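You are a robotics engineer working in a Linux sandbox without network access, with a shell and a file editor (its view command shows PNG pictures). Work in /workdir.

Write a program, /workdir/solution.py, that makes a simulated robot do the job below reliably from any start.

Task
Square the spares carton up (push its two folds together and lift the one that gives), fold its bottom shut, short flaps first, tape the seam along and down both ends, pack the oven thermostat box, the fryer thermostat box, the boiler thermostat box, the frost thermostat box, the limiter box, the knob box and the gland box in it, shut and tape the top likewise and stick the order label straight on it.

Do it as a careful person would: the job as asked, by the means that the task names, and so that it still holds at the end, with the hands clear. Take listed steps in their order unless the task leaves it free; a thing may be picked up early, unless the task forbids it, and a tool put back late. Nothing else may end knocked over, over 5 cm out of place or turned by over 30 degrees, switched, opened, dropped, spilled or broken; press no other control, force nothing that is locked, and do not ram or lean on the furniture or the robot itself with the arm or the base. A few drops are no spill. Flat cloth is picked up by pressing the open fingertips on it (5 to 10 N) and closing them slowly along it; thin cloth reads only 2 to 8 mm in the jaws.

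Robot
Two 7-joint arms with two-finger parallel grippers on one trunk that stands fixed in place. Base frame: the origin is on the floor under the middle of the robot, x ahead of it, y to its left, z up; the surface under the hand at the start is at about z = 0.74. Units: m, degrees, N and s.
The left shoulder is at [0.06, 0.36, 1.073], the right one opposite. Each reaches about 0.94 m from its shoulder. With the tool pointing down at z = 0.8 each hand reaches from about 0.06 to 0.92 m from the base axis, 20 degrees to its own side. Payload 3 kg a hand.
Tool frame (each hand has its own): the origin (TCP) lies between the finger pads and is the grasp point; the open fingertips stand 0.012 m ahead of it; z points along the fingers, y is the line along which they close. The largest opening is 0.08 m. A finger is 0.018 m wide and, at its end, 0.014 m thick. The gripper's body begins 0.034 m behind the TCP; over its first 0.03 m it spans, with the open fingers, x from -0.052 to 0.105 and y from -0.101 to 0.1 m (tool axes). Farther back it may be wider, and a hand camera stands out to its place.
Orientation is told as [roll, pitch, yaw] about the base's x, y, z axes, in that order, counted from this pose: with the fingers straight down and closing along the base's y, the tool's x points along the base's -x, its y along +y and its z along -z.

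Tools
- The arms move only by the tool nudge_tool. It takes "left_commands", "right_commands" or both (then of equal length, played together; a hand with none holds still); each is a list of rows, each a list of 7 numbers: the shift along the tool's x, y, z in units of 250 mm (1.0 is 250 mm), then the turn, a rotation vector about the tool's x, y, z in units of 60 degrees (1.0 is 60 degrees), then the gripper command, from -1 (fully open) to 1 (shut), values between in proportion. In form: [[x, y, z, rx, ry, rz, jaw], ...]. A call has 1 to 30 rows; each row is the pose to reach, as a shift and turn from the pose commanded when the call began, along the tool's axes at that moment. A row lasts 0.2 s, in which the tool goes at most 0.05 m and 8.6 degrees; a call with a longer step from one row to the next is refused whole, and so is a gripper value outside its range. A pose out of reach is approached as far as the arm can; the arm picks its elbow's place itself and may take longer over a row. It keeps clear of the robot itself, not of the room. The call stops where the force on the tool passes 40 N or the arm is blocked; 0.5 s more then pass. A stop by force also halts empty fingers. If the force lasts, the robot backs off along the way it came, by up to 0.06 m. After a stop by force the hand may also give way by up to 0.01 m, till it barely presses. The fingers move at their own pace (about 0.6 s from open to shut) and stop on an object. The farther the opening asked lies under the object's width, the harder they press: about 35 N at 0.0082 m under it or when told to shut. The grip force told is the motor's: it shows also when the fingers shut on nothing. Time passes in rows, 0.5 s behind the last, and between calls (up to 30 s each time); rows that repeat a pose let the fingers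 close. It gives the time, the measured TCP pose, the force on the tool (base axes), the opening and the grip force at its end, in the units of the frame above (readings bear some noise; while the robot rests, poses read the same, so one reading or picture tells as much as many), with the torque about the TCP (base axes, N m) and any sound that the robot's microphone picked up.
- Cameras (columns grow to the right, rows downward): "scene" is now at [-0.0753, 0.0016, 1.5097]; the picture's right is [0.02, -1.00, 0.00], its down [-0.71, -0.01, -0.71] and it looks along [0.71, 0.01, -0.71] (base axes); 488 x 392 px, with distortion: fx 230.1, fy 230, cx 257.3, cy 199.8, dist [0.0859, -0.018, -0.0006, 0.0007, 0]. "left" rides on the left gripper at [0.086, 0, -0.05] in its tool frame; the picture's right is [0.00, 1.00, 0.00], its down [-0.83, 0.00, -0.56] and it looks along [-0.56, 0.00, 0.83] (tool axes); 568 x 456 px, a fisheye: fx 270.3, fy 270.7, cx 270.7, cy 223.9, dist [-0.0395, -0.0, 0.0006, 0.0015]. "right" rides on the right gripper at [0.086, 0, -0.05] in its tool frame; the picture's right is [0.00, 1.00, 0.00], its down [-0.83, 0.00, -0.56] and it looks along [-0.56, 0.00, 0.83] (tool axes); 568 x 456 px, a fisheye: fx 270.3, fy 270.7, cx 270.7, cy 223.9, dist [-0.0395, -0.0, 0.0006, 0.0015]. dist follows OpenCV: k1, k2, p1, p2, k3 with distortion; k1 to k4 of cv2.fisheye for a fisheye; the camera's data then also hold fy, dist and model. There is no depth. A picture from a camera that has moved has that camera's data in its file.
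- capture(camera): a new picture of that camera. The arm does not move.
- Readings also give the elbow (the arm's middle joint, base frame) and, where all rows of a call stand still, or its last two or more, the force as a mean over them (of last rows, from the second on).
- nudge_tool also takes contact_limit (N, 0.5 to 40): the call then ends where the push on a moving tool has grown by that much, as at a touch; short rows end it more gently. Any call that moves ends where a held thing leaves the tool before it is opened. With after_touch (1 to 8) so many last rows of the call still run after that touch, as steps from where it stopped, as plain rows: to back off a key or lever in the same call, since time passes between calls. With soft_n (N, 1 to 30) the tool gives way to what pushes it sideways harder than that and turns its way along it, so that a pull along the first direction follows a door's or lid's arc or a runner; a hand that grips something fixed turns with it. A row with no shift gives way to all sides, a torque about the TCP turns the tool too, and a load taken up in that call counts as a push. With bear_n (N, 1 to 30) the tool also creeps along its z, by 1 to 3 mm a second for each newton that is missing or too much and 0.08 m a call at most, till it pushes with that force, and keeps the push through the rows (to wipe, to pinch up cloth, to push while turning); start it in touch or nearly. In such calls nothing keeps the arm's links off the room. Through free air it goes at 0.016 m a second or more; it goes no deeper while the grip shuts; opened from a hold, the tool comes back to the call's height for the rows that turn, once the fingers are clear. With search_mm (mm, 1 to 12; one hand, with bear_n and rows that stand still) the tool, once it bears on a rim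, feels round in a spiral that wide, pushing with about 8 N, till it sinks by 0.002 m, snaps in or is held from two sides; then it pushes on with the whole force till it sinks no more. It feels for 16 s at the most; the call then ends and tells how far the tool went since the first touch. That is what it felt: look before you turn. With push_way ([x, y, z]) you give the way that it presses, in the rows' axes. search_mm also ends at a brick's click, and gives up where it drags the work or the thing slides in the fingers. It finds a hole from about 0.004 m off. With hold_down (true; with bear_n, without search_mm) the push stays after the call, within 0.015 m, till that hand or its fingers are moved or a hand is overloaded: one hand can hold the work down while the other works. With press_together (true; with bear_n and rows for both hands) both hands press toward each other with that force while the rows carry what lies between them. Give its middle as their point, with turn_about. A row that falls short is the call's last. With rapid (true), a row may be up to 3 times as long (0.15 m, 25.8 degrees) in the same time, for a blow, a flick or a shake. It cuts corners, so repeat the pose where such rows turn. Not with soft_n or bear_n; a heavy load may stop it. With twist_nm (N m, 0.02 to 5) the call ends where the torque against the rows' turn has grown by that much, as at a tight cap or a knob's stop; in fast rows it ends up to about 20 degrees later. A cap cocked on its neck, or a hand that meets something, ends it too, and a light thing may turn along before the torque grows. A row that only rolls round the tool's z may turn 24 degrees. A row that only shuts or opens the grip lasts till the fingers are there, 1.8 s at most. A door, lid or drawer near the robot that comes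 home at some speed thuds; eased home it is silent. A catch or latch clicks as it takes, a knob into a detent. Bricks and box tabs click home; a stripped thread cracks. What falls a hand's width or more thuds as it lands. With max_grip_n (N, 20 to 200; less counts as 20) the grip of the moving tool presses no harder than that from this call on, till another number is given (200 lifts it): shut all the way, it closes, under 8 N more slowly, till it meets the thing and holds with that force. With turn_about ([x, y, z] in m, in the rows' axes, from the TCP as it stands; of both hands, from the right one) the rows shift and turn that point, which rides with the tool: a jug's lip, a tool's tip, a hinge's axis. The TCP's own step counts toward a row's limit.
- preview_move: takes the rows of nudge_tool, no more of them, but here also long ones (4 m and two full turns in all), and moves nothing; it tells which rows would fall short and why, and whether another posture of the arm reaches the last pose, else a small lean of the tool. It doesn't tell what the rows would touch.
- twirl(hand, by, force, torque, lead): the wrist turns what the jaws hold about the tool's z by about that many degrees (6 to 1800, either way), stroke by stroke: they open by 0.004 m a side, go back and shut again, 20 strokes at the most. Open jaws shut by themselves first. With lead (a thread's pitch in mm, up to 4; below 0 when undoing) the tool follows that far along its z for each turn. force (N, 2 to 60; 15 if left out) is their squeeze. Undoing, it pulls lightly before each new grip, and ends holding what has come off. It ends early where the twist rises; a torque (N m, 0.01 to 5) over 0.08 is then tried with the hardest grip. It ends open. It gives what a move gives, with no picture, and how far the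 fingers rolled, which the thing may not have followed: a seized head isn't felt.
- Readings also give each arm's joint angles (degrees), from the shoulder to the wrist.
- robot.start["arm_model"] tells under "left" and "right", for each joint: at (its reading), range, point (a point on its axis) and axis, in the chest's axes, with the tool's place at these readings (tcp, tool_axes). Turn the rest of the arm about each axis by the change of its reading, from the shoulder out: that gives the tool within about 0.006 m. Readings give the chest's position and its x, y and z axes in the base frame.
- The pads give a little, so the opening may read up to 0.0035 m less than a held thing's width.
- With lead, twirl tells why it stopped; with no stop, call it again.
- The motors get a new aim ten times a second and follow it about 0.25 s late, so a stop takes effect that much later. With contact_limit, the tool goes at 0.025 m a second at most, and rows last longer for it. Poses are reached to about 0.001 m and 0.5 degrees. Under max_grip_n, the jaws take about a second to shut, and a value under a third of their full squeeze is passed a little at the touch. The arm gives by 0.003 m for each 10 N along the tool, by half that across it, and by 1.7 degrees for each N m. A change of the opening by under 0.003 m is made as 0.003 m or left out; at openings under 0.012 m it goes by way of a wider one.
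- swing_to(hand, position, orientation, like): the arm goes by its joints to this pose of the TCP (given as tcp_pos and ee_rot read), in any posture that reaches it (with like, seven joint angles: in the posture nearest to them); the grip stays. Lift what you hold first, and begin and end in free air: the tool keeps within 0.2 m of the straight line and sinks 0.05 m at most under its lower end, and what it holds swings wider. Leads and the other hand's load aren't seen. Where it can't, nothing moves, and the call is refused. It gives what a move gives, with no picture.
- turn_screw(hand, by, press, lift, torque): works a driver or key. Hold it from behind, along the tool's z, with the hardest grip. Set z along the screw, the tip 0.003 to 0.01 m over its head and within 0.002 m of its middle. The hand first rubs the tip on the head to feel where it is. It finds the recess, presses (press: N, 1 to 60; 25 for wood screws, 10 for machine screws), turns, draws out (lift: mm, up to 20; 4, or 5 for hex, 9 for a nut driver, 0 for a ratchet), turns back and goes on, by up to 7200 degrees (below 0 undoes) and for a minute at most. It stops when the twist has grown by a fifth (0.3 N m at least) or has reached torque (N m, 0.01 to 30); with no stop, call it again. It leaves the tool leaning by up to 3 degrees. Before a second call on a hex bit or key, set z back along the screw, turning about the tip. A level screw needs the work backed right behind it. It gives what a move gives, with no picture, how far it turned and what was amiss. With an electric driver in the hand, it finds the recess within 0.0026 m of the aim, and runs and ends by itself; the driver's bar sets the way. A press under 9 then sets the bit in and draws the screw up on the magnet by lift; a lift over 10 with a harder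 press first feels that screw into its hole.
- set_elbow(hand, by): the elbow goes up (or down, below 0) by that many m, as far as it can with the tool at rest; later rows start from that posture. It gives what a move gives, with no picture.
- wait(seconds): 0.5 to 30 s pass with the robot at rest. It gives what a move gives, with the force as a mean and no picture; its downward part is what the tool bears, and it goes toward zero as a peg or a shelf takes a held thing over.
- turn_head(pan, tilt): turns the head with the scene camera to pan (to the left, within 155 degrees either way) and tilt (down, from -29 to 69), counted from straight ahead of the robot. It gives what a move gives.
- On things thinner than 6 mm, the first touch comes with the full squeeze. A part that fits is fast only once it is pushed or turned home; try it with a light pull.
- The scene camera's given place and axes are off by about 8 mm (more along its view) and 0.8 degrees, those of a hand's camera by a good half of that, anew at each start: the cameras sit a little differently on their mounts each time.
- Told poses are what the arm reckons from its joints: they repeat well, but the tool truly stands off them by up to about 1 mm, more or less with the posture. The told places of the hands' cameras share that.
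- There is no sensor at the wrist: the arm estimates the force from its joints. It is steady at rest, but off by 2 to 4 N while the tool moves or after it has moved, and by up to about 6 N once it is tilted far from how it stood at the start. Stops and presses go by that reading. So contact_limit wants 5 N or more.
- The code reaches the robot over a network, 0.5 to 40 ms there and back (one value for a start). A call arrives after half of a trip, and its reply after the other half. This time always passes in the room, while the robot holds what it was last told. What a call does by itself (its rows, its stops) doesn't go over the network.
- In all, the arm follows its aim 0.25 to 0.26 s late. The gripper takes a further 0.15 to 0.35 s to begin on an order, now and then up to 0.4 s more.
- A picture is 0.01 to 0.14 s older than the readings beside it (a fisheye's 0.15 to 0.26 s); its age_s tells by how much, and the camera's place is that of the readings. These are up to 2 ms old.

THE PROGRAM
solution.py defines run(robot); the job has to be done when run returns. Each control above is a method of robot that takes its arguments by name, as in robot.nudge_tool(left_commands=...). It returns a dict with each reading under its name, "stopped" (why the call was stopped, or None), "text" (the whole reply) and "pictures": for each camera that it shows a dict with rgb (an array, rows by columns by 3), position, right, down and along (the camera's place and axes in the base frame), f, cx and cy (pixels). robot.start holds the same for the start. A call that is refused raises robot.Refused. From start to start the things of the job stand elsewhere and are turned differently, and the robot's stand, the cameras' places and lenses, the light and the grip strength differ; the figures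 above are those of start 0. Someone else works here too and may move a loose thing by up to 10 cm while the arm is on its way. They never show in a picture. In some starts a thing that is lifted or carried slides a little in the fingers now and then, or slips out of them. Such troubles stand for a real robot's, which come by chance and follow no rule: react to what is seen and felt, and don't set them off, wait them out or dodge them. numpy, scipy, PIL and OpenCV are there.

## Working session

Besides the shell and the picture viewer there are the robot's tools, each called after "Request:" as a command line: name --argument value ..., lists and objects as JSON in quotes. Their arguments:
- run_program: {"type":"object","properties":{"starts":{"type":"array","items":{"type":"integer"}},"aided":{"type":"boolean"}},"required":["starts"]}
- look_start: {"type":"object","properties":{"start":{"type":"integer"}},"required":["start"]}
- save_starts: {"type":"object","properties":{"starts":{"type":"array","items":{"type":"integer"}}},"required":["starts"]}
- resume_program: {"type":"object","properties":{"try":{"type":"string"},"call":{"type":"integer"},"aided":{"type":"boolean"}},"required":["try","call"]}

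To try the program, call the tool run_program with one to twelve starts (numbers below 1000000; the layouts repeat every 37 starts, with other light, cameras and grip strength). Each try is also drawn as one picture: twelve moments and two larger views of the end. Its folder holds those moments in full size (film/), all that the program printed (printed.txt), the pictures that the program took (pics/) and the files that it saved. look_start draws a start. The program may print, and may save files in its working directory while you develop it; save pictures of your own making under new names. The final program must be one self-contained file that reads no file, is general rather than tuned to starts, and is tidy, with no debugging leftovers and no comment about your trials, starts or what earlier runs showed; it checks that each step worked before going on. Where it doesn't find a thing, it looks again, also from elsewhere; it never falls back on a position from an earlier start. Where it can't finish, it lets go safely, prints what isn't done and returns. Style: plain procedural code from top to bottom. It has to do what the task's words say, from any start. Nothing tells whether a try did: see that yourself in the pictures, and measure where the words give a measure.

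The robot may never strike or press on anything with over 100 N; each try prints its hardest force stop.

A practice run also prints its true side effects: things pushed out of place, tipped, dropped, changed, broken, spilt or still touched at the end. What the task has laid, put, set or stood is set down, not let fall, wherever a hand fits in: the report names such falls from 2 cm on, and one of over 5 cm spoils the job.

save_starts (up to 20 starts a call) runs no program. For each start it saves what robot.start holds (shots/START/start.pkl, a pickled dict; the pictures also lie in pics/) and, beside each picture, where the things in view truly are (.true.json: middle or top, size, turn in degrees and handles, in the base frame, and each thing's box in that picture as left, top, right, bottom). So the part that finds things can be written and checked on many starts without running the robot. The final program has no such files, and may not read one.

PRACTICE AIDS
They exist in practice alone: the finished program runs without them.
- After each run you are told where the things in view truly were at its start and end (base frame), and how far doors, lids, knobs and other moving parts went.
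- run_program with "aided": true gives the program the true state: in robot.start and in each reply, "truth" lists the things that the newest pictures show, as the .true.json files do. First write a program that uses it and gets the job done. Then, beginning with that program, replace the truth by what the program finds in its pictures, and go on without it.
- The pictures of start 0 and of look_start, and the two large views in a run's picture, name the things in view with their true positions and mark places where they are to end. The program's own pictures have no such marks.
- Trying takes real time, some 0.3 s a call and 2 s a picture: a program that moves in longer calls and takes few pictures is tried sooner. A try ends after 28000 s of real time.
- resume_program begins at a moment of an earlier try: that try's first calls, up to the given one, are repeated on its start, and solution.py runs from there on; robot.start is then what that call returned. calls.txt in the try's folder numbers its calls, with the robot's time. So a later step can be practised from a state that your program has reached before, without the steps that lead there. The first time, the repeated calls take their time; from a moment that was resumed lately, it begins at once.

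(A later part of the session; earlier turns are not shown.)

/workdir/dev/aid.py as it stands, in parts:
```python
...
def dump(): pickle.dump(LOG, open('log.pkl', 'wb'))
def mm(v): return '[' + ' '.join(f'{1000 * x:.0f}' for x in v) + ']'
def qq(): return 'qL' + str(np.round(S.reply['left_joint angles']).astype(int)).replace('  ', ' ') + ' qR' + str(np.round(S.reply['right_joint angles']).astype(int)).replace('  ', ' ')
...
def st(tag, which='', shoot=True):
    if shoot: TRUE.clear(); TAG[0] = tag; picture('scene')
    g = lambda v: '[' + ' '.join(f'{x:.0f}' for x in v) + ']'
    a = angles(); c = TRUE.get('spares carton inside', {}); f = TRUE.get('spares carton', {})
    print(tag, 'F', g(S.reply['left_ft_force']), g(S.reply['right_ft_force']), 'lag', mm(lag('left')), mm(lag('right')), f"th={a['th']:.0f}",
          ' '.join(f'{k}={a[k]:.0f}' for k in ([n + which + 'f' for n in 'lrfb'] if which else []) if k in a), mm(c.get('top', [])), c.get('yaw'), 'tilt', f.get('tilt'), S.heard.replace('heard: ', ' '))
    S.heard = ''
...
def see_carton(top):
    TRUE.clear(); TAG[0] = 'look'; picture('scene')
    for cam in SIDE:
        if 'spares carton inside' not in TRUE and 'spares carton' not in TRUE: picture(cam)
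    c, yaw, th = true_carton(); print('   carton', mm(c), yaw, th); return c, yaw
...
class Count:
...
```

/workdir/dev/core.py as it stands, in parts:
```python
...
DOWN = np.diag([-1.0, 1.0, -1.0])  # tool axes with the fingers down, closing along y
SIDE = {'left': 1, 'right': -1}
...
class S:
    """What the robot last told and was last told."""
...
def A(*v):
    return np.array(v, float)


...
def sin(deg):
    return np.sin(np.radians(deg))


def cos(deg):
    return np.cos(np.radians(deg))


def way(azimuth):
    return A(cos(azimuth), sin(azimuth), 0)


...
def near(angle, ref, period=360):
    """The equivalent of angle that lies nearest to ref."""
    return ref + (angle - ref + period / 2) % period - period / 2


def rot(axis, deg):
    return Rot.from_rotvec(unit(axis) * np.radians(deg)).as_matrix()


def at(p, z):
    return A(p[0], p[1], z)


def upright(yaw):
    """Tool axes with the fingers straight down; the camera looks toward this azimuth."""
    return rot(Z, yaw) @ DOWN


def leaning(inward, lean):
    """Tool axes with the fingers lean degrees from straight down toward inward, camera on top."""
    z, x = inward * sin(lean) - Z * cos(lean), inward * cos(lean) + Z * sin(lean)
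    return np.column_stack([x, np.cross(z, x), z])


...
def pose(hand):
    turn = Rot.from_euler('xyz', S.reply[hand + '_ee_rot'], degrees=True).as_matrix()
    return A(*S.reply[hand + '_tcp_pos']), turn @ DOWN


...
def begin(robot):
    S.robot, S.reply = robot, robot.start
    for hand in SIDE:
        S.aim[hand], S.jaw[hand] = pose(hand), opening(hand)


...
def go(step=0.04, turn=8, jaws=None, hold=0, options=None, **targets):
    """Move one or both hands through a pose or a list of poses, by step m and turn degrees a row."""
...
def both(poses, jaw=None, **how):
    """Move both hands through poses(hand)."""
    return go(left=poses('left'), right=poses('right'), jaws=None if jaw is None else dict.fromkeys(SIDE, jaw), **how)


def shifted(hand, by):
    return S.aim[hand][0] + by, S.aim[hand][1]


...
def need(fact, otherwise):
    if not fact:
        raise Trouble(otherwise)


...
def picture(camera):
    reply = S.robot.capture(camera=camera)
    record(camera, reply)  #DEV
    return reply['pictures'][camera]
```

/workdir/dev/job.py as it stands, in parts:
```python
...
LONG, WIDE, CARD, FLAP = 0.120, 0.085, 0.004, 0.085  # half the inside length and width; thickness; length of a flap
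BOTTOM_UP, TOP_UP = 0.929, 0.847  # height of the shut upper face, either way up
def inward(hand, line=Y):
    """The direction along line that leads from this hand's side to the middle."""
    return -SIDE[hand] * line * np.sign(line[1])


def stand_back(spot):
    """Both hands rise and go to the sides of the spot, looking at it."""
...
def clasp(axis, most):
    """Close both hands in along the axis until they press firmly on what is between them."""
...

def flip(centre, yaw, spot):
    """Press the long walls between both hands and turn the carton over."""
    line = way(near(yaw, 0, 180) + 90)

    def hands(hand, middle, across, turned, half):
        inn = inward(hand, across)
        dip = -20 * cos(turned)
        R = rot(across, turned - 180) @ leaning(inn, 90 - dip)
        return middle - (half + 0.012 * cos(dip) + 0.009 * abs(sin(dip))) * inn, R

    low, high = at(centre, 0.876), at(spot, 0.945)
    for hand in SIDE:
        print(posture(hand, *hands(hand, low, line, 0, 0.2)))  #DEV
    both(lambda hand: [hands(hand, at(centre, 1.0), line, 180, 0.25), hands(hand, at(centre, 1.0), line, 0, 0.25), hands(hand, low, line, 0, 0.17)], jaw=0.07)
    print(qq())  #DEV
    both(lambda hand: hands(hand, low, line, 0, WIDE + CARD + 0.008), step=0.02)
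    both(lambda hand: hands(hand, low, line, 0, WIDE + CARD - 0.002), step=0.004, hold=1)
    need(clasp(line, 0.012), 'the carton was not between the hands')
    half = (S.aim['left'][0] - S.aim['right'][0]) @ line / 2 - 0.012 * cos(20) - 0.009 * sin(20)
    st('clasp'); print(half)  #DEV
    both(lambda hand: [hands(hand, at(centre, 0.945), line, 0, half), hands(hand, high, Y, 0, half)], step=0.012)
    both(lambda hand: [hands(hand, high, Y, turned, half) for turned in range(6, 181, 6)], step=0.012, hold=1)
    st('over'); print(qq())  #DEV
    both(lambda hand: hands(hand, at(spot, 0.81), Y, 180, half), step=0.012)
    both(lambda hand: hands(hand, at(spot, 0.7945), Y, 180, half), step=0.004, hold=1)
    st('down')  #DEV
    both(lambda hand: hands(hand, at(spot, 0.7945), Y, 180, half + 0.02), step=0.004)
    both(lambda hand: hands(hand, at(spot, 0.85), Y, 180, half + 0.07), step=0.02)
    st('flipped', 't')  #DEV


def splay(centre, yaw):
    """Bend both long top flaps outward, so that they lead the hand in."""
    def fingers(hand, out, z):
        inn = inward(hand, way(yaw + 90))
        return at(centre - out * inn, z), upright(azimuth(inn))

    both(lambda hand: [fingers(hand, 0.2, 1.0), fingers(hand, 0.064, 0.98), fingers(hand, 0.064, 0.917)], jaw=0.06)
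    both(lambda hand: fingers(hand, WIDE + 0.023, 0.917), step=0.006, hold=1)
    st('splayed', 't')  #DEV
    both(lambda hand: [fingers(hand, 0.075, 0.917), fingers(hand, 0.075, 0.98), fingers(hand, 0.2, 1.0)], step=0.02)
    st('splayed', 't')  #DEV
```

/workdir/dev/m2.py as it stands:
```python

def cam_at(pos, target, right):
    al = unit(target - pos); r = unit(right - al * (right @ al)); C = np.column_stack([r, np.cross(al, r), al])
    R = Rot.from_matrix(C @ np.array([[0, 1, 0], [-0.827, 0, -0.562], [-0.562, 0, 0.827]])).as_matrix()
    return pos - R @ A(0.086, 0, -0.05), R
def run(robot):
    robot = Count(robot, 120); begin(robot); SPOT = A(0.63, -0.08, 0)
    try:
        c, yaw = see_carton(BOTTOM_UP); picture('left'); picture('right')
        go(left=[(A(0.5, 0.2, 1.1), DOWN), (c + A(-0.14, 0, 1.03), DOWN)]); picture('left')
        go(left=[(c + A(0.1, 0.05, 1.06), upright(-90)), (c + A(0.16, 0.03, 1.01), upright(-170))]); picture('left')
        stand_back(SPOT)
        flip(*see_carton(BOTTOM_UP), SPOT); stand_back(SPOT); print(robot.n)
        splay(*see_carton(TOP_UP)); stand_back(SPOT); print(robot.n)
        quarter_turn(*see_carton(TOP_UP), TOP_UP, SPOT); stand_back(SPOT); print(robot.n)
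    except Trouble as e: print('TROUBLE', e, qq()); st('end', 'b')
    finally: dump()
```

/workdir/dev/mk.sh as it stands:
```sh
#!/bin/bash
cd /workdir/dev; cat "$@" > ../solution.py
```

```bash
cd /workdir/dev; cat lp.py; cat offl.py; cat pr.sh; python3 - <<'E'
s=open('m2.py').read()
s=s.replace("""        c, yaw = see_carton(BOTTOM_UP); picture('left'); picture('right')
        go(left=[(A(0.5, 0.2, 1.1), DOWN), (c + A(-0.14, 0, 1.03), DOWN)]); picture('left')
        go(left=[(c + A(0.1, 0.05, 1.06), upright(-90)), (c + A(0.16, 0.03, 1.01), upright(-170))]); picture('left')
        stand_back(SPOT)
""","")
open('m2.py','w').write(s)
E
./mk.sh core.py aid.py job.py m2.py
```

```text
import sys,glob,os,cv2,numpy as np
# lp.py scale cols sel [run] [crop=cam:x0,y0,x1,y1]: montage of last run's pictures -> view/a.png ; sel: 'all' | python slice | comma list, optional cam prefix l/r/s ; hand cams are turned 180
sc,cols,sel=float(sys.argv[1]),int(sys.argv[2]),sys.argv[3]
run=sorted(glob.glob('/workdir/runs/*/'))[-1]; crops={}; out='a'; flip=True
for a in sys.argv[4:]:
    if ':' in a: c,v=a.split(':'); crops[c]=list(map(int,v.split(',')))
    elif a=='noflip': flip=False
    elif a[0].isdigit(): run=sorted(glob.glob('/workdir/runs/'+a+'*/'))[-1]
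    else: out=a
fs=[f for f in sorted(glob.glob(run+'pics/*.png')) if not os.path.basename(f).startswith('000')]
if sel[0] in 'lrs': fs=[f for f in fs if os.path.basename(f).split('_')[1][0]==sel[0]]; sel=sel[1:] or 'all'
if sel!='all': fs=eval('fs['+sel+']') if ':' in sel else [fs[int(i)] for i in sel.split(',')]
ims=[]
for f in fs:
    im=cv2.imread(f); cam=os.path.basename(f).split('_')[1][0]
    if cam!='s' and flip: im=im[::-1,::-1].copy()
    if cam in crops: c=crops[cam]; im=im[c[1]:c[3],c[0]:c[2]]
    s=sc*(1 if not ims else ims[0].shape[0]/sc/im.shape[0])
    im=cv2.resize(im,None,fx=s,fy=s,interpolation=cv2.INTER_CUBIC if s>1 else cv2.INTER_AREA)
    cv2.putText(im,os.path.basename(f)[:-4],(3,12),0,0.4,(0,255,255),1); ims.append(im)
H=max(i.shape[0] for i in ims);W=max(i.shape[1] for i in ims)
ims=[cv2.copyMakeBorder(i,0,H-i.shape[0],0,W-i.shape[1],cv2.BORDER_CONSTANT) for i in ims]
while len(ims)%cols: ims.append(np.zeros_like(ims[0]))
im=np.vstack([np.hstack(ims[i:i+cols]) for i in range(0,len(ims),cols)]); cv2.imwrite('/workdir/view/'+out+'.png',im); print(run,len(fs),im.shape)
import pickle, types
exec(open('/workdir/dev/core.py').read())
def load(n=5):
    S.robot = types.SimpleNamespace(start=pickle.load(open(f'/workdir/shots/{n}/start.pkl','rb'))); begin(S.robot)
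load()
np.set_printoptions(precision=3, suppress=True, linewidth=160)
import json, glob
def truth(n):
    T = {}
    for f in sorted(glob.glob(f'/workdir/shots/{n}/pics/*.true.json')):
        t = json.load(open(f)); t = t.get('things', t) if isinstance(t, dict) else t
        T.update({x['name']: x for x in t})
    return T
def flat_of(T):
    c = T['spares carton inside']; u = way(c['yaw'])
    return at(A(*c['top']) + 0.045 * np.cross(Z, u) + 0.085 * u, 0), c['yaw']
#!/bin/bash
d=$(ls -d /workdir/runs/*/ | sort | tail -1); [ -n "$1" ] && d=$(ls -d /workdir/runs/$1*/)
sed -e 's/left joints allow a turn[^|]*| right joints allow a turn[^]]*\]//' -e 's/spares carton //g' $d/printed.txt | grep -v '^ *>> *$'
```

Request:
resume_program --try "057_start26" --call 120 --aided true

```text
start 26: the program ran to its end; ended at 250 s after 15 calls; force stops 1, the hardest at 40 N; side effects: sp carton back bottom is still touched; picture: runs/059_start26/film.png
truly, at the start (base frame, m): spares carton middle [0.629, 0.005, 0.742], turned -80.0 degrees; oven thermostat box middle [0.565, 0.229, 0.76], turned -55.0 degrees; spares carton inside top [0.585, -0.002, 0.828], turned -80.0 degrees; fryer thermostat box middle [0.832, 0.061, 0.76], turned 147.0 degrees; boiler thermostat box middle [0.853, 0.206, 0.76], turned -46.0 degrees; frost thermostat box middle [0.574, 0.402, 0.76], turned 68.0 degrees; limiter box middle [0.675, 0.233, 0.758], turned -30.0 degrees; knob box middle [0.706, 0.436, 0.761], turned -23.0 degrees; gland box middle [0.71, 0.328, 0.755], turned 57.0 degrees; order label middle [0.775, -0.558, 0.815], turned -85.0 degrees; spares carton back bottom flap middle [0.565, -0.178, 0.752], turned to 0.0 degrees (shut 90.0, open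 0.0); spares carton back wall middle [0.658, -0.162, 0.752], turned to 178.0 degrees (shut 90.0, open 0.0); spares carton back top flap middle [0.75, -0.146, 0.752], turned to 0.0 degrees (shut 90.0, open 0.0); red tape gun middle [0.656, -0.393, 0.769], turned 3.0 degrees; spares carton front bottom flap middle [0.536, -0.011, 0.742], turned to 0.0 degrees (shut 90.0, open 0.0); spares carton left bottom flap middle [0.534, 0.025, 0.749], turned to 0.0 degrees (shut 90.0, open 0.0)
truly, at the end (base frame, m): spares carton middle [0.569, -0.164, 0.876], turned 16.0 degrees; oven thermostat box middle [0.565, 0.229, 0.76], turned -55.0 degrees; spares carton inside top [0.545, -0.08, 0.921], turned 16.0 degrees; fryer thermostat box middle [0.832, 0.061, 0.76], turned 147.0 degrees; boiler thermostat box middle [0.853, 0.206, 0.76], turned -46.0 degrees; frost thermostat box middle [0.574, 0.402, 0.76], turned 68.0 degrees; limiter box middle [0.675, 0.233, 0.758], turned -30.0 degrees; knob box middle [0.706, 0.436, 0.761], turned -23.0 degrees; gland box middle [0.71, 0.328, 0.755], turned 57.0 degrees; order label middle [0.775, -0.558, 0.815], turned -85.0 degrees; spares carton right bottom flap middle [0.623, -0.057, 0.923], turned to 90.0 degrees (shut 90.0, open 0.0); spares carton front bottom flap middle [0.557, -0.122, 0.927], turned to 90.2 degrees (shut 90.0, open 0.0); spares carton right wall middle [0.665, -0.046, 0.876], turned to 88.2 degrees (shut 90.0, open 0.0); spares carton back bottom flap middle [0.538, -0.037, 0.927], turned to 90.3 degrees (shut 90.0, open 0.0); spares carton back wall middle [0.526, 0.005, 0.876], turned to 91.8 degrees (shut 90.0, open 0.0); spares carton front top flap middle [0.569, -0.164, 0.783], turned to -0.3 degrees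 (shut 90.0, open 0.0)
truly, parts that move: spares carton back bottom flap turns from 90 (shut) to 0 (open) degrees: 0 at the start, 0 to 90.3 on the way, 90.3 at the end; spares carton back wall turns from 90 (shut) to 0 (open) degrees: 178 at the start, 91.8 to 178 on the way, 91.8 at the end; spares carton back top flap turns from 90 (shut) to 0 (open) degrees: 0 at the start, 0 to 0 on the way, 0 at the end; spares carton front bottom flap turns from 90 (shut) to 0 (open) degrees: 0 at the start, 0 to 90.2 on the way, 90.2 at the end; spares carton left bottom flap turns from 90 (shut) to 0 (open) degrees: 0 at the start, 0 to 90 on the way, 89.9 at the end; spares carton front top flap turns from 90 (shut) to 0 (open) degrees: 0.9 at the start, -0.3 to 0.9 on the way, -0.3 at the end; spares carton right bottom flap turns from 90 (shut) to 0 (open) degrees: 90 at the start, 89.9 to 90 on the way, 90 at the end; spares carton right wall turns from 90 (shut) to 0 (open) degrees: 88.2 at the start, 88.2 to 88.2 on the way, 88.2 at the end
   carton [637 -79 0] 2.0 88.2
[   5.92018626   32.72458609    0.45243227  114.77218168   85.59616067
   68.60689373 -145.21454191]
[ -28.15299304   38.65541056   19.59648825  107.75417286   58.7299152
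   73.02818513 -141.0261191 ]
qL[ -8  35  20 114  80  58 -144] qR[ -39  42  35 110  53  64 -137]
clasp F [1 9 2] [-0 -12 -1] lag [-2 -6 -0] [-2 6 0] th=88  [633 -79 921] 2.0 tilt 90 
0.08300000000000003
over F [2 0 1] [-0 -1 -2] lag [1 0 0] [-1 -0 0] th=88  [548 -89 921] 16.0 tilt 90 
qL[ -4 31 25 111 81 54 45] qR[-27 28 31 117 68 63 44]
   !! stopped in row 4 (left hand): the force on the tool passed its limit at 40 N (the readings are from after the stop); the commanded pose is now the measured one []
TROUBLE stopped qL[ -4 33 25 110 81 55 46] qR[-26 30 30 116 68 63 44]
end F [2 1 7] [-1 -1 -1] lag [0 0 0] [0 0 0] th=88 rbf=90 fbf=90 bbf=90 [545 -80 921] 16.0 tilt 90
```

View /workdir/runs/059_start26/film.png

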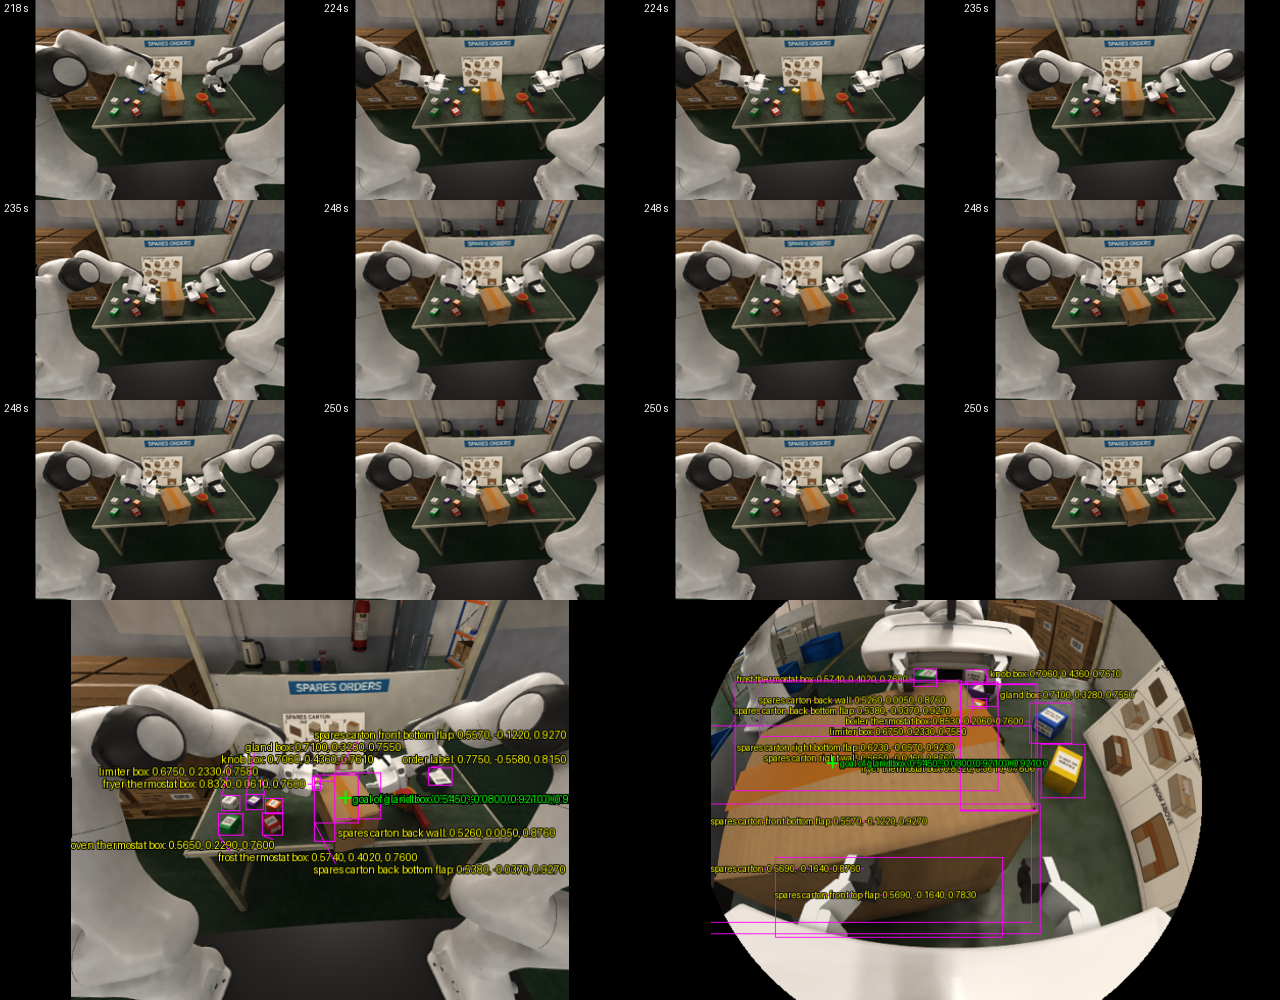

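```bash
cd /workdir; cat runs/059_start26/calls.txt | tail -16 | cut -c1-160; ls runs/059_start26/film
```

```text
120 223.8 s nudge_tool
121 223.8 s capture
122 228.4 s nudge_tool
123 230.9 s nudge_tool
124 232.2 s nudge_tool
125 233.6 s nudge_tool
126 234.5 s nudge_tool
127 235.4 s nudge_tool
128 235.4 s capture
129 237.4 s nudge_tool
130 241.9 s nudge_tool
131 246.5 s nudge_tool
132 248.0 s nudge_tool
133 248.0 s capture
134 249.6 s nudge_tool
135 249.6 s capture
00_218s.png
01_224s.png
02_224s.png
03_235s.png
04_235s.png
05_248s.png
06_248s.png
07_248s.png
08_248s.png
09_250s.png
10_250s.png
11_250s.png
```

```bash
cd /workdir/dev; python3 - <<'E'
s=open('job.py').read()
s=s.replace("""    both(lambda hand: [hands(hand, high, Y, turned, half) for turned in range(6, 181, 6)], step=0.012, hold=1)
""","""    st('lifted')  #DEV
    for t0 in range(0, 180, 30):
        both(lambda hand: [hands(hand, high, Y, turned, half) for turned in range(t0 + 6, t0 + 31, 6)], step=0.012, hold=1); st('roll'); picture('right')
""")
open('job.py','w').write(s)
E
./mk.sh core.py aid.py job.py m2.py
```

```text
(no output)
```

Request:
resume_program --try "057_start26" --call 120 --aided true

```text
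start 26: the program ran to its end; ended at 252 s after 31 calls; force stops 1, the hardest at 54 N; side effects: sp carton is still touched; sp carton back is still touched; sp carton back bottom is still touched; picture: runs/060_start26/film.png
truly, at the start (base frame, m): spares carton middle [0.629, 0.005, 0.742], turned -80.0 degrees; oven thermostat box middle [0.565, 0.229, 0.76], turned -55.0 degrees; spares carton inside top [0.585, -0.002, 0.828], turned -80.0 degrees; fryer thermostat box middle [0.832, 0.061, 0.76], turned 147.0 degrees; boiler thermostat box middle [0.853, 0.206, 0.76], turned -46.0 degrees; frost thermostat box middle [0.574, 0.402, 0.76], turned 68.0 degrees; limiter box middle [0.675, 0.233, 0.758], turned -30.0 degrees; knob box middle [0.706, 0.436, 0.761], turned -23.0 degrees; gland box middle [0.71, 0.328, 0.755], turned 57.0 degrees; order label middle [0.775, -0.558, 0.815], turned -85.0 degrees; spares carton back bottom flap middle [0.565, -0.178, 0.752], turned to 0.0 degrees (shut 90.0, open 0.0); spares carton back wall middle [0.658, -0.162, 0.752], turned to 178.0 degrees (shut 90.0, open 0.0); spares carton back top flap middle [0.75, -0.146, 0.752], turned to 0.0 degrees (shut 90.0, open 0.0); red tape gun middle [0.656, -0.393, 0.769], turned 3.0 degrees; spares carton front bottom flap middle [0.536, -0.011, 0.742], turned to 0.0 degrees (shut 90.0, open 0.0); spares carton left bottom flap middle [0.534, 0.025, 0.749], turned to 0.0 degrees (shut 90.0, open 0.0)
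truly, at the end (base frame, m): spares carton middle [0.562, -0.167, 0.876], turned 4.0 degrees; oven thermostat box middle [0.565, 0.229, 0.76], turned -55.0 degrees; spares carton inside top [0.557, -0.08, 0.921], turned 4.0 degrees; fryer thermostat box middle [0.832, 0.061, 0.76], turned 147.0 degrees; boiler thermostat box middle [0.853, 0.206, 0.76], turned -46.0 degrees; frost thermostat box middle [0.574, 0.402, 0.76], turned 68.0 degrees; limiter box middle [0.675, 0.233, 0.758], turned -30.0 degrees; knob box middle [0.706, 0.436, 0.761], turned -23.0 degrees; gland box middle [0.71, 0.328, 0.755], turned 57.0 degrees; order label middle [0.775, -0.558, 0.815], turned -85.0 degrees; spares carton front bottom flap middle [0.56, -0.124, 0.927], turned to 90.2 degrees (shut 90.0, open 0.0); spares carton back bottom flap middle [0.56, -0.036, 0.927], turned to 90.2 degrees (shut 90.0, open 0.0); spares carton right bottom flap middle [0.638, -0.074, 0.923], turned to 89.9 degrees (shut 90.0, open 0.0); spares carton back wall middle [0.557, 0.007, 0.876], turned to 91.8 degrees (shut 90.0, open 0.0); spares carton right wall middle [0.681, -0.072, 0.876], turned to 88.2 degrees (shut 90.0, open 0.0); spares carton front top flap middle [0.562, -0.167, 0.783], turned to 0.2 degrees (shut 90.0, open 0.0)
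truly, parts that move: spares carton back bottom flap turns from 90 (shut) to 0 (open) degrees: 0 at the start, 0 to 90.3 on the way, 90.2 at the end; spares carton back wall turns from 90 (shut) to 0 (open) degrees: 178 at the start, 91.8 to 178 on the way, 91.8 at the end; spares carton back top flap turns from 90 (shut) to 0 (open) degrees: 0 at the start, 0 to 0 on the way, 0 at the end; spares carton front bottom flap turns from 90 (shut) to 0 (open) degrees: 0 at the start, 0 to 90.2 on the way, 90.2 at the end; spares carton left bottom flap turns from 90 (shut) to 0 (open) degrees: 0 at the start, 0 to 90 on the way, 89.9 at the end; spares carton front top flap turns from 90 (shut) to 0 (open) degrees: 0.9 at the start, 0.2 to 1 on the way, 0.2 at the end; spares carton right bottom flap turns from 90 (shut) to 0 (open) degrees: 90 at the start, 89.9 to 90 on the way, 89.9 at the end; spares carton right wall turns from 90 (shut) to 0 (open) degrees: 88.2 at the start, 88.2 to 88.2 on the way, 88.2 at the end
   carton [637 -79 0] 2.0 88.2
[   5.92018626   32.72458609    0.45243227  114.77218168   85.59616067
   68.60689373 -145.21454191]
[ -28.15299304   38.65541056   19.59648825  107.75417286   58.7299152
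   73.02818513 -141.0261191 ]
qL[ -8  35  20 114  80  58 -144] qR[ -39  42  35 110  53  64 -137]
clasp F [1 9 2] [-0 -12 -1] lag [-2 -6 -0] [-2 6 0] th=88  [633 -79 921] 2.0 tilt 90 
0.08300000000000003
lifted F [2 1 2] [0 -2 -1] lag [0 0 0] [-0 -0 0] th=88  [633 -79 921] 2.0 tilt 90 
roll F [4 4 9] [4 -5 7] lag [-2 -4 -4] [-3 3 -3] th=88  [633 -81 921] 2.0 tilt 90 
roll F [4 10 5] [1 -9 3] lag [-3 -5 -2] [-2 5 -1] th=88  [626 -81 921] 2.0 tilt 90 
roll F [4 10 6] [-2 -11 0] lag [-2 -5 -2] [-2 6 0] th=88  [612 -81 921] 1.0 tilt 90 
roll F [2 9 0] [-1 -9 -3] lag [-1 -5 0] [-2 5 0] th=88  [596 -80 929] 1.0 tilt 91 
roll F [0 10 2] [0 -10 -2] lag [-1 -5 -0] [-1 5 0] th=88  [588 -80 945] 0.0 tilt 91 
roll F [2 -0 3] [0 -2 -1] lag [0 0 0] [-1 -0 -1] th=88  [557 -81 921] 4.0 tilt 90 
over F [2 -0 3] [0 -2 -1] lag [0 0 0] [-1 -0 -1] th=88  [557 -81 921] 4.0 tilt 90 
qL[ -4 31 25 111 81 54 45] qR[-27 28 31 117 68 63 44]
   !! stopped in row 4 (left hand): the force on the tool passed its limit at 54 N (the readings are from after the stop); the commanded pose is now the measured one []
TROUBLE stopped qL[ -4 32 26 110 82 54 42] qR[-26 30 30 116 67 63 43]
end F [1 -1 5] [1 -2 -1] lag [0 0 0] [0 0 0] th=88 rbf=90 fbf=90 bbf=90 [557 -80 921] 4.0 tilt 90
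```

```bash
cd /workdir/dev; cat > m3.py <<'E'

def run(robot):
    robot = Count(robot, 128); begin(robot); SPOT = A(0.63, -0.08, 0)
    try:
        S.aim = {h: (pose(h)[0] + A(-0.002, -SIDE[h] * 0.006, 0), pose(h)[1]) for h in SIDE}
        for k in range(5):
            both(lambda hand: shifted(hand, 0.004 * Z), hold=2); st('up'); print(mm(pose('left')[0]), mm(pose('right')[0]))
        both(lambda hand: shifted(hand, -0.02 * Z), hold=2); st('down')
        both(lambda hand: shifted(hand, 0.005 * inward(hand)), hold=2); st('more')
        for k in range(5):
            both(lambda hand: shifted(hand, 0.004 * Z), hold=2); st('up'); print(mm(pose('left')[0]), mm(pose('right')[0]))
        S.reply = robot.wait(seconds=3); st('waited'); picture('left'); picture('right')
    except Trouble as e: print('TROUBLE', e, qq()); st('end', 'b')
    finally: dump()
E
./mk.sh core.py aid.py job.py m3.py
```

```text
(no output)
```

Request:
resume_program --try "060_start26" --call 128 --aided true

```text
start 26: the program ran to its end; ended at 253 s after 28 calls; force stops 0; side effects: sp carton is still touched; sp carton back is still touched; picture: runs/061_start26/film.png
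truly, at the start (base frame, m): spares carton middle [0.629, 0.005, 0.742], turned -80.0 degrees; oven thermostat box middle [0.565, 0.229, 0.76], turned -55.0 degrees; spares carton inside top [0.585, -0.002, 0.828], turned -80.0 degrees; fryer thermostat box middle [0.832, 0.061, 0.76], turned 147.0 degrees; boiler thermostat box middle [0.853, 0.206, 0.76], turned -46.0 degrees; frost thermostat box middle [0.574, 0.402, 0.76], turned 68.0 degrees; limiter box middle [0.675, 0.233, 0.758], turned -30.0 degrees; knob box middle [0.706, 0.436, 0.761], turned -23.0 degrees; gland box middle [0.71, 0.328, 0.755], turned 57.0 degrees; order label middle [0.775, -0.558, 0.815], turned -85.0 degrees; spares carton back bottom flap middle [0.565, -0.178, 0.752], turned to 0.0 degrees (shut 90.0, open 0.0); spares carton back wall middle [0.658, -0.162, 0.752], turned to 178.0 degrees (shut 90.0, open 0.0); spares carton back top flap middle [0.75, -0.146, 0.752], turned to 0.0 degrees (shut 90.0, open 0.0); red tape gun middle [0.656, -0.393, 0.769], turned 3.0 degrees; spares carton front bottom flap middle [0.536, -0.011, 0.742], turned to 0.0 degrees (shut 90.0, open 0.0); spares carton left bottom flap middle [0.534, 0.025, 0.749], turned to 0.0 degrees (shut 90.0, open 0.0)
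truly, at the end (base frame, m): spares carton middle [0.636, -0.166, 0.876], turned 2.0 degrees; oven thermostat box middle [0.565, 0.229, 0.76], turned -55.0 degrees; spares carton inside top [0.633, -0.079, 0.921], turned 2.0 degrees; fryer thermostat box middle [0.832, 0.061, 0.76], turned 147.0 degrees; frost thermostat box middle [0.574, 0.402, 0.76], turned 68.0 degrees; limiter box middle [0.675, 0.233, 0.758], turned -30.0 degrees; knob box middle [0.706, 0.436, 0.761], turned -23.0 degrees; gland box middle [0.71, 0.328, 0.755], turned 57.0 degrees; order label middle [0.775, -0.558, 0.815], turned -85.0 degrees; spares carton back wall middle [0.636, 0.008, 0.876], turned to 91.9 degrees (shut 90.0, open 0.0); spares carton front bottom flap middle [0.635, -0.123, 0.927], turned to 90.2 degrees (shut 90.0, open 0.0); spares carton back bottom flap middle [0.637, -0.035, 0.927], turned to 90.2 degrees (shut 90.0, open 0.0); spares carton back top flap middle [0.636, 0.007, 0.783], turned to 0.5 degrees (shut 90.0, open 0.0); spares carton front top flap middle [0.636, -0.165, 0.783], turned to 0.9 degrees (shut 90.0, open 0.0); spares carton left bottom flap middle [0.557, -0.083, 0.923], turned to 89.9 degrees (shut 90.0, open 0.0); spares carton left wall middle [0.514, -0.083, 0.876], turned to 88.2 degrees (shut 90.0, open 0.0)
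truly, parts that move: spares carton back bottom flap turns from 90 (shut) to 0 (open) degrees: 0 at the start, 0 to 90.3 on the way, 90.2 at the end; spares carton back wall turns from 90 (shut) to 0 (open) degrees: 178 at the start, 91.8 to 178 on the way, 91.9 at the end; spares carton back top flap turns from 90 (shut) to 0 (open) degrees: 0 at the start, 0 to 0.5 on the way, 0.5 at the end; spares carton front bottom flap turns from 90 (shut) to 0 (open) degrees: 0 at the start, 0 to 90.2 on the way, 90.2 at the end; spares carton left bottom flap turns from 90 (shut) to 0 (open) degrees: 0 at the start, 0 to 90 on the way, 89.9 at the end; spares carton front top flap turns from 90 (shut) to 0 (open) degrees: 0.9 at the start, 0.9 to 0.9 on the way, 0.9 at the end; spares carton right bottom flap turns from 90 (shut) to 0 (open) degrees: 90 at the start, 89.9 to 90 on the way, 89.9 at the end; spares carton right wall turns from 90 (shut) to 0 (open) degrees: 88.2 at the start, 88.2 to 88.2 on the way, 88.2 at the end
up F [2 10 1] [-0 -12 -2] lag [-2 -6 0] [-2 6 -0] th=88  [633 -79 921] 2.0 tilt 90 
[635 24 880] [642 -182 880]
up F [2 11 2] [0 -13 -2] lag [-2 -6 1] [-2 6 -0] th=88  [633 -79 921] 2.0 tilt 90 
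[635 24 884] [642 -182 884]
up F [1 11 0] [-0 -12 -2] lag [-2 -7 0] [-2 6 -0] th=88  [633 -79 921] 2.0 tilt 90 
[635 24 888] [642 -182 888]
up F [-1 11 0] [0 -11 -1] lag [-2 -6 0] [-1 6 -0] th=88  [633 -79 921] 2.0 tilt 90 
[635 24 892] [642 -182 892]
up F [0 12 -0] [0 -11 -0] lag [-2 -6 1] [-2 6 -0] th=88  [633 -79 921] 2.0 tilt 90 
[634 24 896] [642 -182 896]
down F [1 12 1] [0 -12 -0] lag [-2 -6 -0] [-2 6 -0] th=88  [633 -79 921] 2.0 tilt 90 
more F [1 19 1] [-0 -19 -0] lag [-3 -11 0] [-3 11 -0] th=88  [633 -80 921] 2.0 tilt 90 
up F [2 19 3] [1 -20 -1] lag [-3 -11 0] [-3 11 -0] th=88  [633 -80 921] 2.0 tilt 90 
[636 24 880] [643 -182 880]
up F [1 19 0] [0 -20 -2] lag [-3 -11 0] [-3 11 -0] th=88  [633 -79 921] 2.0 tilt 90 
[636 24 884] [643 -182 884]
up F [1 18 0] [0 -20 -2] lag [-3 -11 0] [-3 11 0] th=88  [633 -79 921] 2.0 tilt 90 
[636 24 888] [643 -182 888]
up F [2 19 1] [0 -20 -2] lag [-3 -11 0] [-2 11 -0] th=88  [633 -79 921] 2.0 tilt 90 
[636 24 892] [643 -182 892]
up F [0 19 0] [0 -19 -2] lag [-3 -11 1] [-2 11 0] th=88  [633 -79 921] 2.0 tilt 90 
[636 24 896] [643 -182 896]
waited F [0 19 0] [0 -19 -2] lag [-3 -11 1] [-2 11 0] th=88  [633 -79 921] 2.0 tilt 90
```

```bash
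cd /workdir/dev; cat > m3.py <<'E'

def run(robot):
    robot = Count(robot, 128); begin(robot); SPOT = A(0.63, -0.08, 0)
    try:
        line = way(92); c = A(0.636, -0.079, 0.895)
        def hands(hand, z, dip, half=0.083):
            inn = inward(hand, line)
            R = rot(line, -180) @ leaning(inn, 90 + dip)
            return c + z * Z - (half + 0.012 * cos(dip) + 0.009 * abs(sin(dip))) * inn, R
        for dip in (15, 10, 6, 3, 0, -4, -8):
            both(lambda hand: hands(hand, 0, dip), step=0.004, hold=2)
            both(lambda hand: hands(hand, 0.012, dip), step=0.004, hold=3); st(f'dip {dip}')
            both(lambda hand: hands(hand, 0, dip), step=0.004, hold=2)
    except Trouble as e: print('TROUBLE', e, qq()); st('end', 'b')
    finally: dump()
E
./mk.sh core.py aid.py job.py m3.py
```

```text
(no output)
```

Request:
resume_program --try "060_start26" --call 128 --aided true

```text
start 26: the program ran to its end; ended at 268 s after 28 calls; force stops 0; side effects: sp carton is still touched; sp carton back is still touched; picture: runs/062_start26/film.png
truly, at the start (base frame, m): spares carton middle [0.629, 0.005, 0.742], turned -80.0 degrees; oven thermostat box middle [0.565, 0.229, 0.76], turned -55.0 degrees; spares carton inside top [0.585, -0.002, 0.828], turned -80.0 degrees; fryer thermostat box middle [0.832, 0.061, 0.76], turned 147.0 degrees; boiler thermostat box middle [0.853, 0.206, 0.76], turned -46.0 degrees; frost thermostat box middle [0.574, 0.402, 0.76], turned 68.0 degrees; limiter box middle [0.675, 0.233, 0.758], turned -30.0 degrees; knob box middle [0.706, 0.436, 0.761], turned -23.0 degrees; gland box middle [0.71, 0.328, 0.755], turned 57.0 degrees; order label middle [0.775, -0.558, 0.815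], turned -85.0 degrees; spares carton back bottom flap middle [0.565, -0.178, 0.752], turned to 0.0 degrees (shut 90.0, open 0.0); spares carton back wall middle [0.658, -0.162, 0.752], turned to 178.0 degrees (shut 90.0, open 0.0); spares carton back top flap middle [0.75, -0.146, 0.752], turned to 0.0 degrees (shut 90.0, open 0.0); red tape gun middle [0.656, -0.393, 0.769], turned 3.0 degrees; spares carton front bottom flap middle [0.536, -0.011, 0.742], turned to 0.0 degrees (shut 90.0, open 0.0); spares carton left bottom flap middle [0.534, 0.025, 0.749], turned to 0.0 degrees (shut 90.0, open 0.0)
truly, at the end (base frame, m): spares carton middle [0.635, -0.166, 0.89], turned 2.0 degrees; oven thermostat box middle [0.565, 0.229, 0.76], turned -55.0 degrees; spares carton inside top [0.632, -0.079, 0.934], turned 2.0 degrees; fryer thermostat box middle [0.832, 0.061, 0.76], turned 147.0 degrees; boiler thermostat box middle [0.853, 0.206, 0.76], turned -46.0 degrees; frost thermostat box middle [0.574, 0.402, 0.76], turned 68.0 degrees; limiter box middle [0.675, 0.233, 0.758], turned -30.0 degrees; knob box middle [0.706, 0.436, 0.761], turned -23.0 degrees; gland box middle [0.71, 0.328, 0.755], turned 57.0 degrees; order label middle [0.775, -0.558, 0.815], turned -85.0 degrees; spares carton back wall middle [0.635, 0.007, 0.888], turned to 91.9 degrees (shut 90.0, open 0.0); spares carton back bottom flap middle [0.636, -0.035, 0.939], turned to 90.1 degrees (shut 90.0, open 0.0); spares carton front bottom flap middle [0.633, -0.122, 0.94], turned to 90.1 degrees (shut 90.0, open 0.0); spares carton front top flap middle [0.635, -0.167, 0.797], turned to 0.9 degrees (shut 90.0, open 0.0); spares carton back top flap middle [0.635, 0.006, 0.795], turned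 to 0.5 degrees (shut 90.0, open 0.0); spares carton left bottom flap middle [0.556, -0.083, 0.936], turned to 89.9 degrees (shut 90.0, open 0.0)
truly, parts that move: spares carton back bottom flap turns from 90 (shut) to 0 (open) degrees: 0 at the start, 0 to 90.3 on the way, 90.1 at the end; spares carton back wall turns from 90 (shut) to 0 (open) degrees: 178 at the start, 91.8 to 178 on the way, 91.9 at the end; spares carton back top flap turns from 90 (shut) to 0 (open) degrees: 0 at the start, 0 to 0.5 on the way, 0.5 at the end; spares carton front bottom flap turns from 90 (shut) to 0 (open) degrees: 0 at the start, 0 to 90.2 on the way, 90.1 at the end; spares carton left bottom flap turns from 90 (shut) to 0 (open) degrees: 0 at the start, 0 to 90 on the way, 89.9 at the end; spares carton front top flap turns from 90 (shut) to 0 (open) degrees: 0.9 at the start, 0.9 to 0.9 on the way, 0.9 at the end; spares carton left wall turns from 90 (shut) to 0 (open) degrees: 88.2 at the start, 88.1 to 88.2 on the way, 88.1 at the end
dip 15 F [0 20 0] [2 -21 -2] lag [-1 -5 2] [-1 6 1] th=88  [632 -79 942] 2.0 tilt 91 
dip 10 F [-0 20 1] [1 -20 -3] lag [-0 -5 2] [-1 6 1] th=88  [632 -79 943] 2.0 tilt 91 
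dip 6 F [0 19 -1] [0 -20 -3] lag [-1 -5 2] [-1 6 1] th=88  [632 -79 944] 2.0 tilt 91 
dip 3 F [0 18 -0] [1 -19 -2] lag [-1 -5 2] [-1 6 1] th=88  [632 -79 944] 2.0 tilt 91 
dip 0 F [1 21 -0] [2 -20 -4] lag [-1 -5 2] [-1 7 1] th=88  [632 -80 945] 2.0 tilt 90 
dip -4 F [2 18 1] [-0 -20 -3] lag [-1 -5 3] [-1 6 2] th=88  [633 -79 945] 2.0 tilt 91 
dip -8 F [2 20 -0] [0 -19 -3] lag [-1 -5 2] [-1 6 2] th=88  [632 -79 946] 2.0 tilt 90
```

```bash
cd /workdir/dev; python3 - <<'E'
s=open('job.py').read()
a=s.index('def flip'); b=s.index('def splay')
s=s[:a]+'''def flip(centre, yaw, spot):
    """Press the long walls between both hands and turn the carton over."""
    line, wall = way(near(yaw, 0, 180) + 90), WIDE + CARD

    def hands(hand, middle, across, turned, half):
        inn, dip = inward(hand, across), -12 * cos(turned)
        R = rot(across, turned - 180) @ leaning(inn, 90 - dip)
        return middle - (half + 0.012 * cos(dip) + 0.009 * abs(sin(dip))) * inn, R

    low, over, high, down = at(centre, 0.86), at(centre, 0.96), at(spot, 0.96), at(spot, 0.8085)
    both(lambda hand: [hands(hand, at(centre, 1.0), line, turned, 0.23) for turned in (180, 90, 0)], jaw=0.07)
    both(lambda hand: [hands(hand, over, line, 0, wall + 0.012), hands(hand, low, line, 0, wall + 0.012)], step=0.02)
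    print(qq())  #DEV
    both(lambda hand: hands(hand, low, line, 0, wall - 0.002), step=0.004, hold=1)
    need(clasp(line, 0.012), 'the carton was not between the hands')
    half = (S.aim['left'][0] - S.aim['right'][0]) @ line / 2 - 0.012 * cos(12) - 0.009 * sin(12) - 0.002
    st('clasp'); print(half)  #DEV
    both(lambda hand: [hands(hand, low, line, 0, half), hands(hand, over, line, 0, half), hands(hand, high, Y, 0, half)], step=0.012)
    st('lifted')  #DEV
    both(lambda hand: [hands(hand, high, Y, turned, half) for turned in range(5, 181, 5)], step=0.012, hold=1)
    st('over'); print(qq())  #DEV
    both(lambda hand: hands(hand, down + 0.015 * Z, Y, 180, half), step=0.012)
    both(lambda hand: hands(hand, down, Y, 180, half), step=0.004, hold=1)
    st('down')  #DEV
    both(lambda hand: hands(hand, down, Y, 180, wall + 0.008), step=0.004)
    both(lambda hand: hands(hand, at(spot, 0.87), Y, 180, wall + 0.05), step=0.02)
    st('flipped', 't')  #DEV


'''+s[b:]
open('job.py','w').write(s)
E
./mk.sh core.py aid.py job.py m2.py
```

```text
(no output)
```

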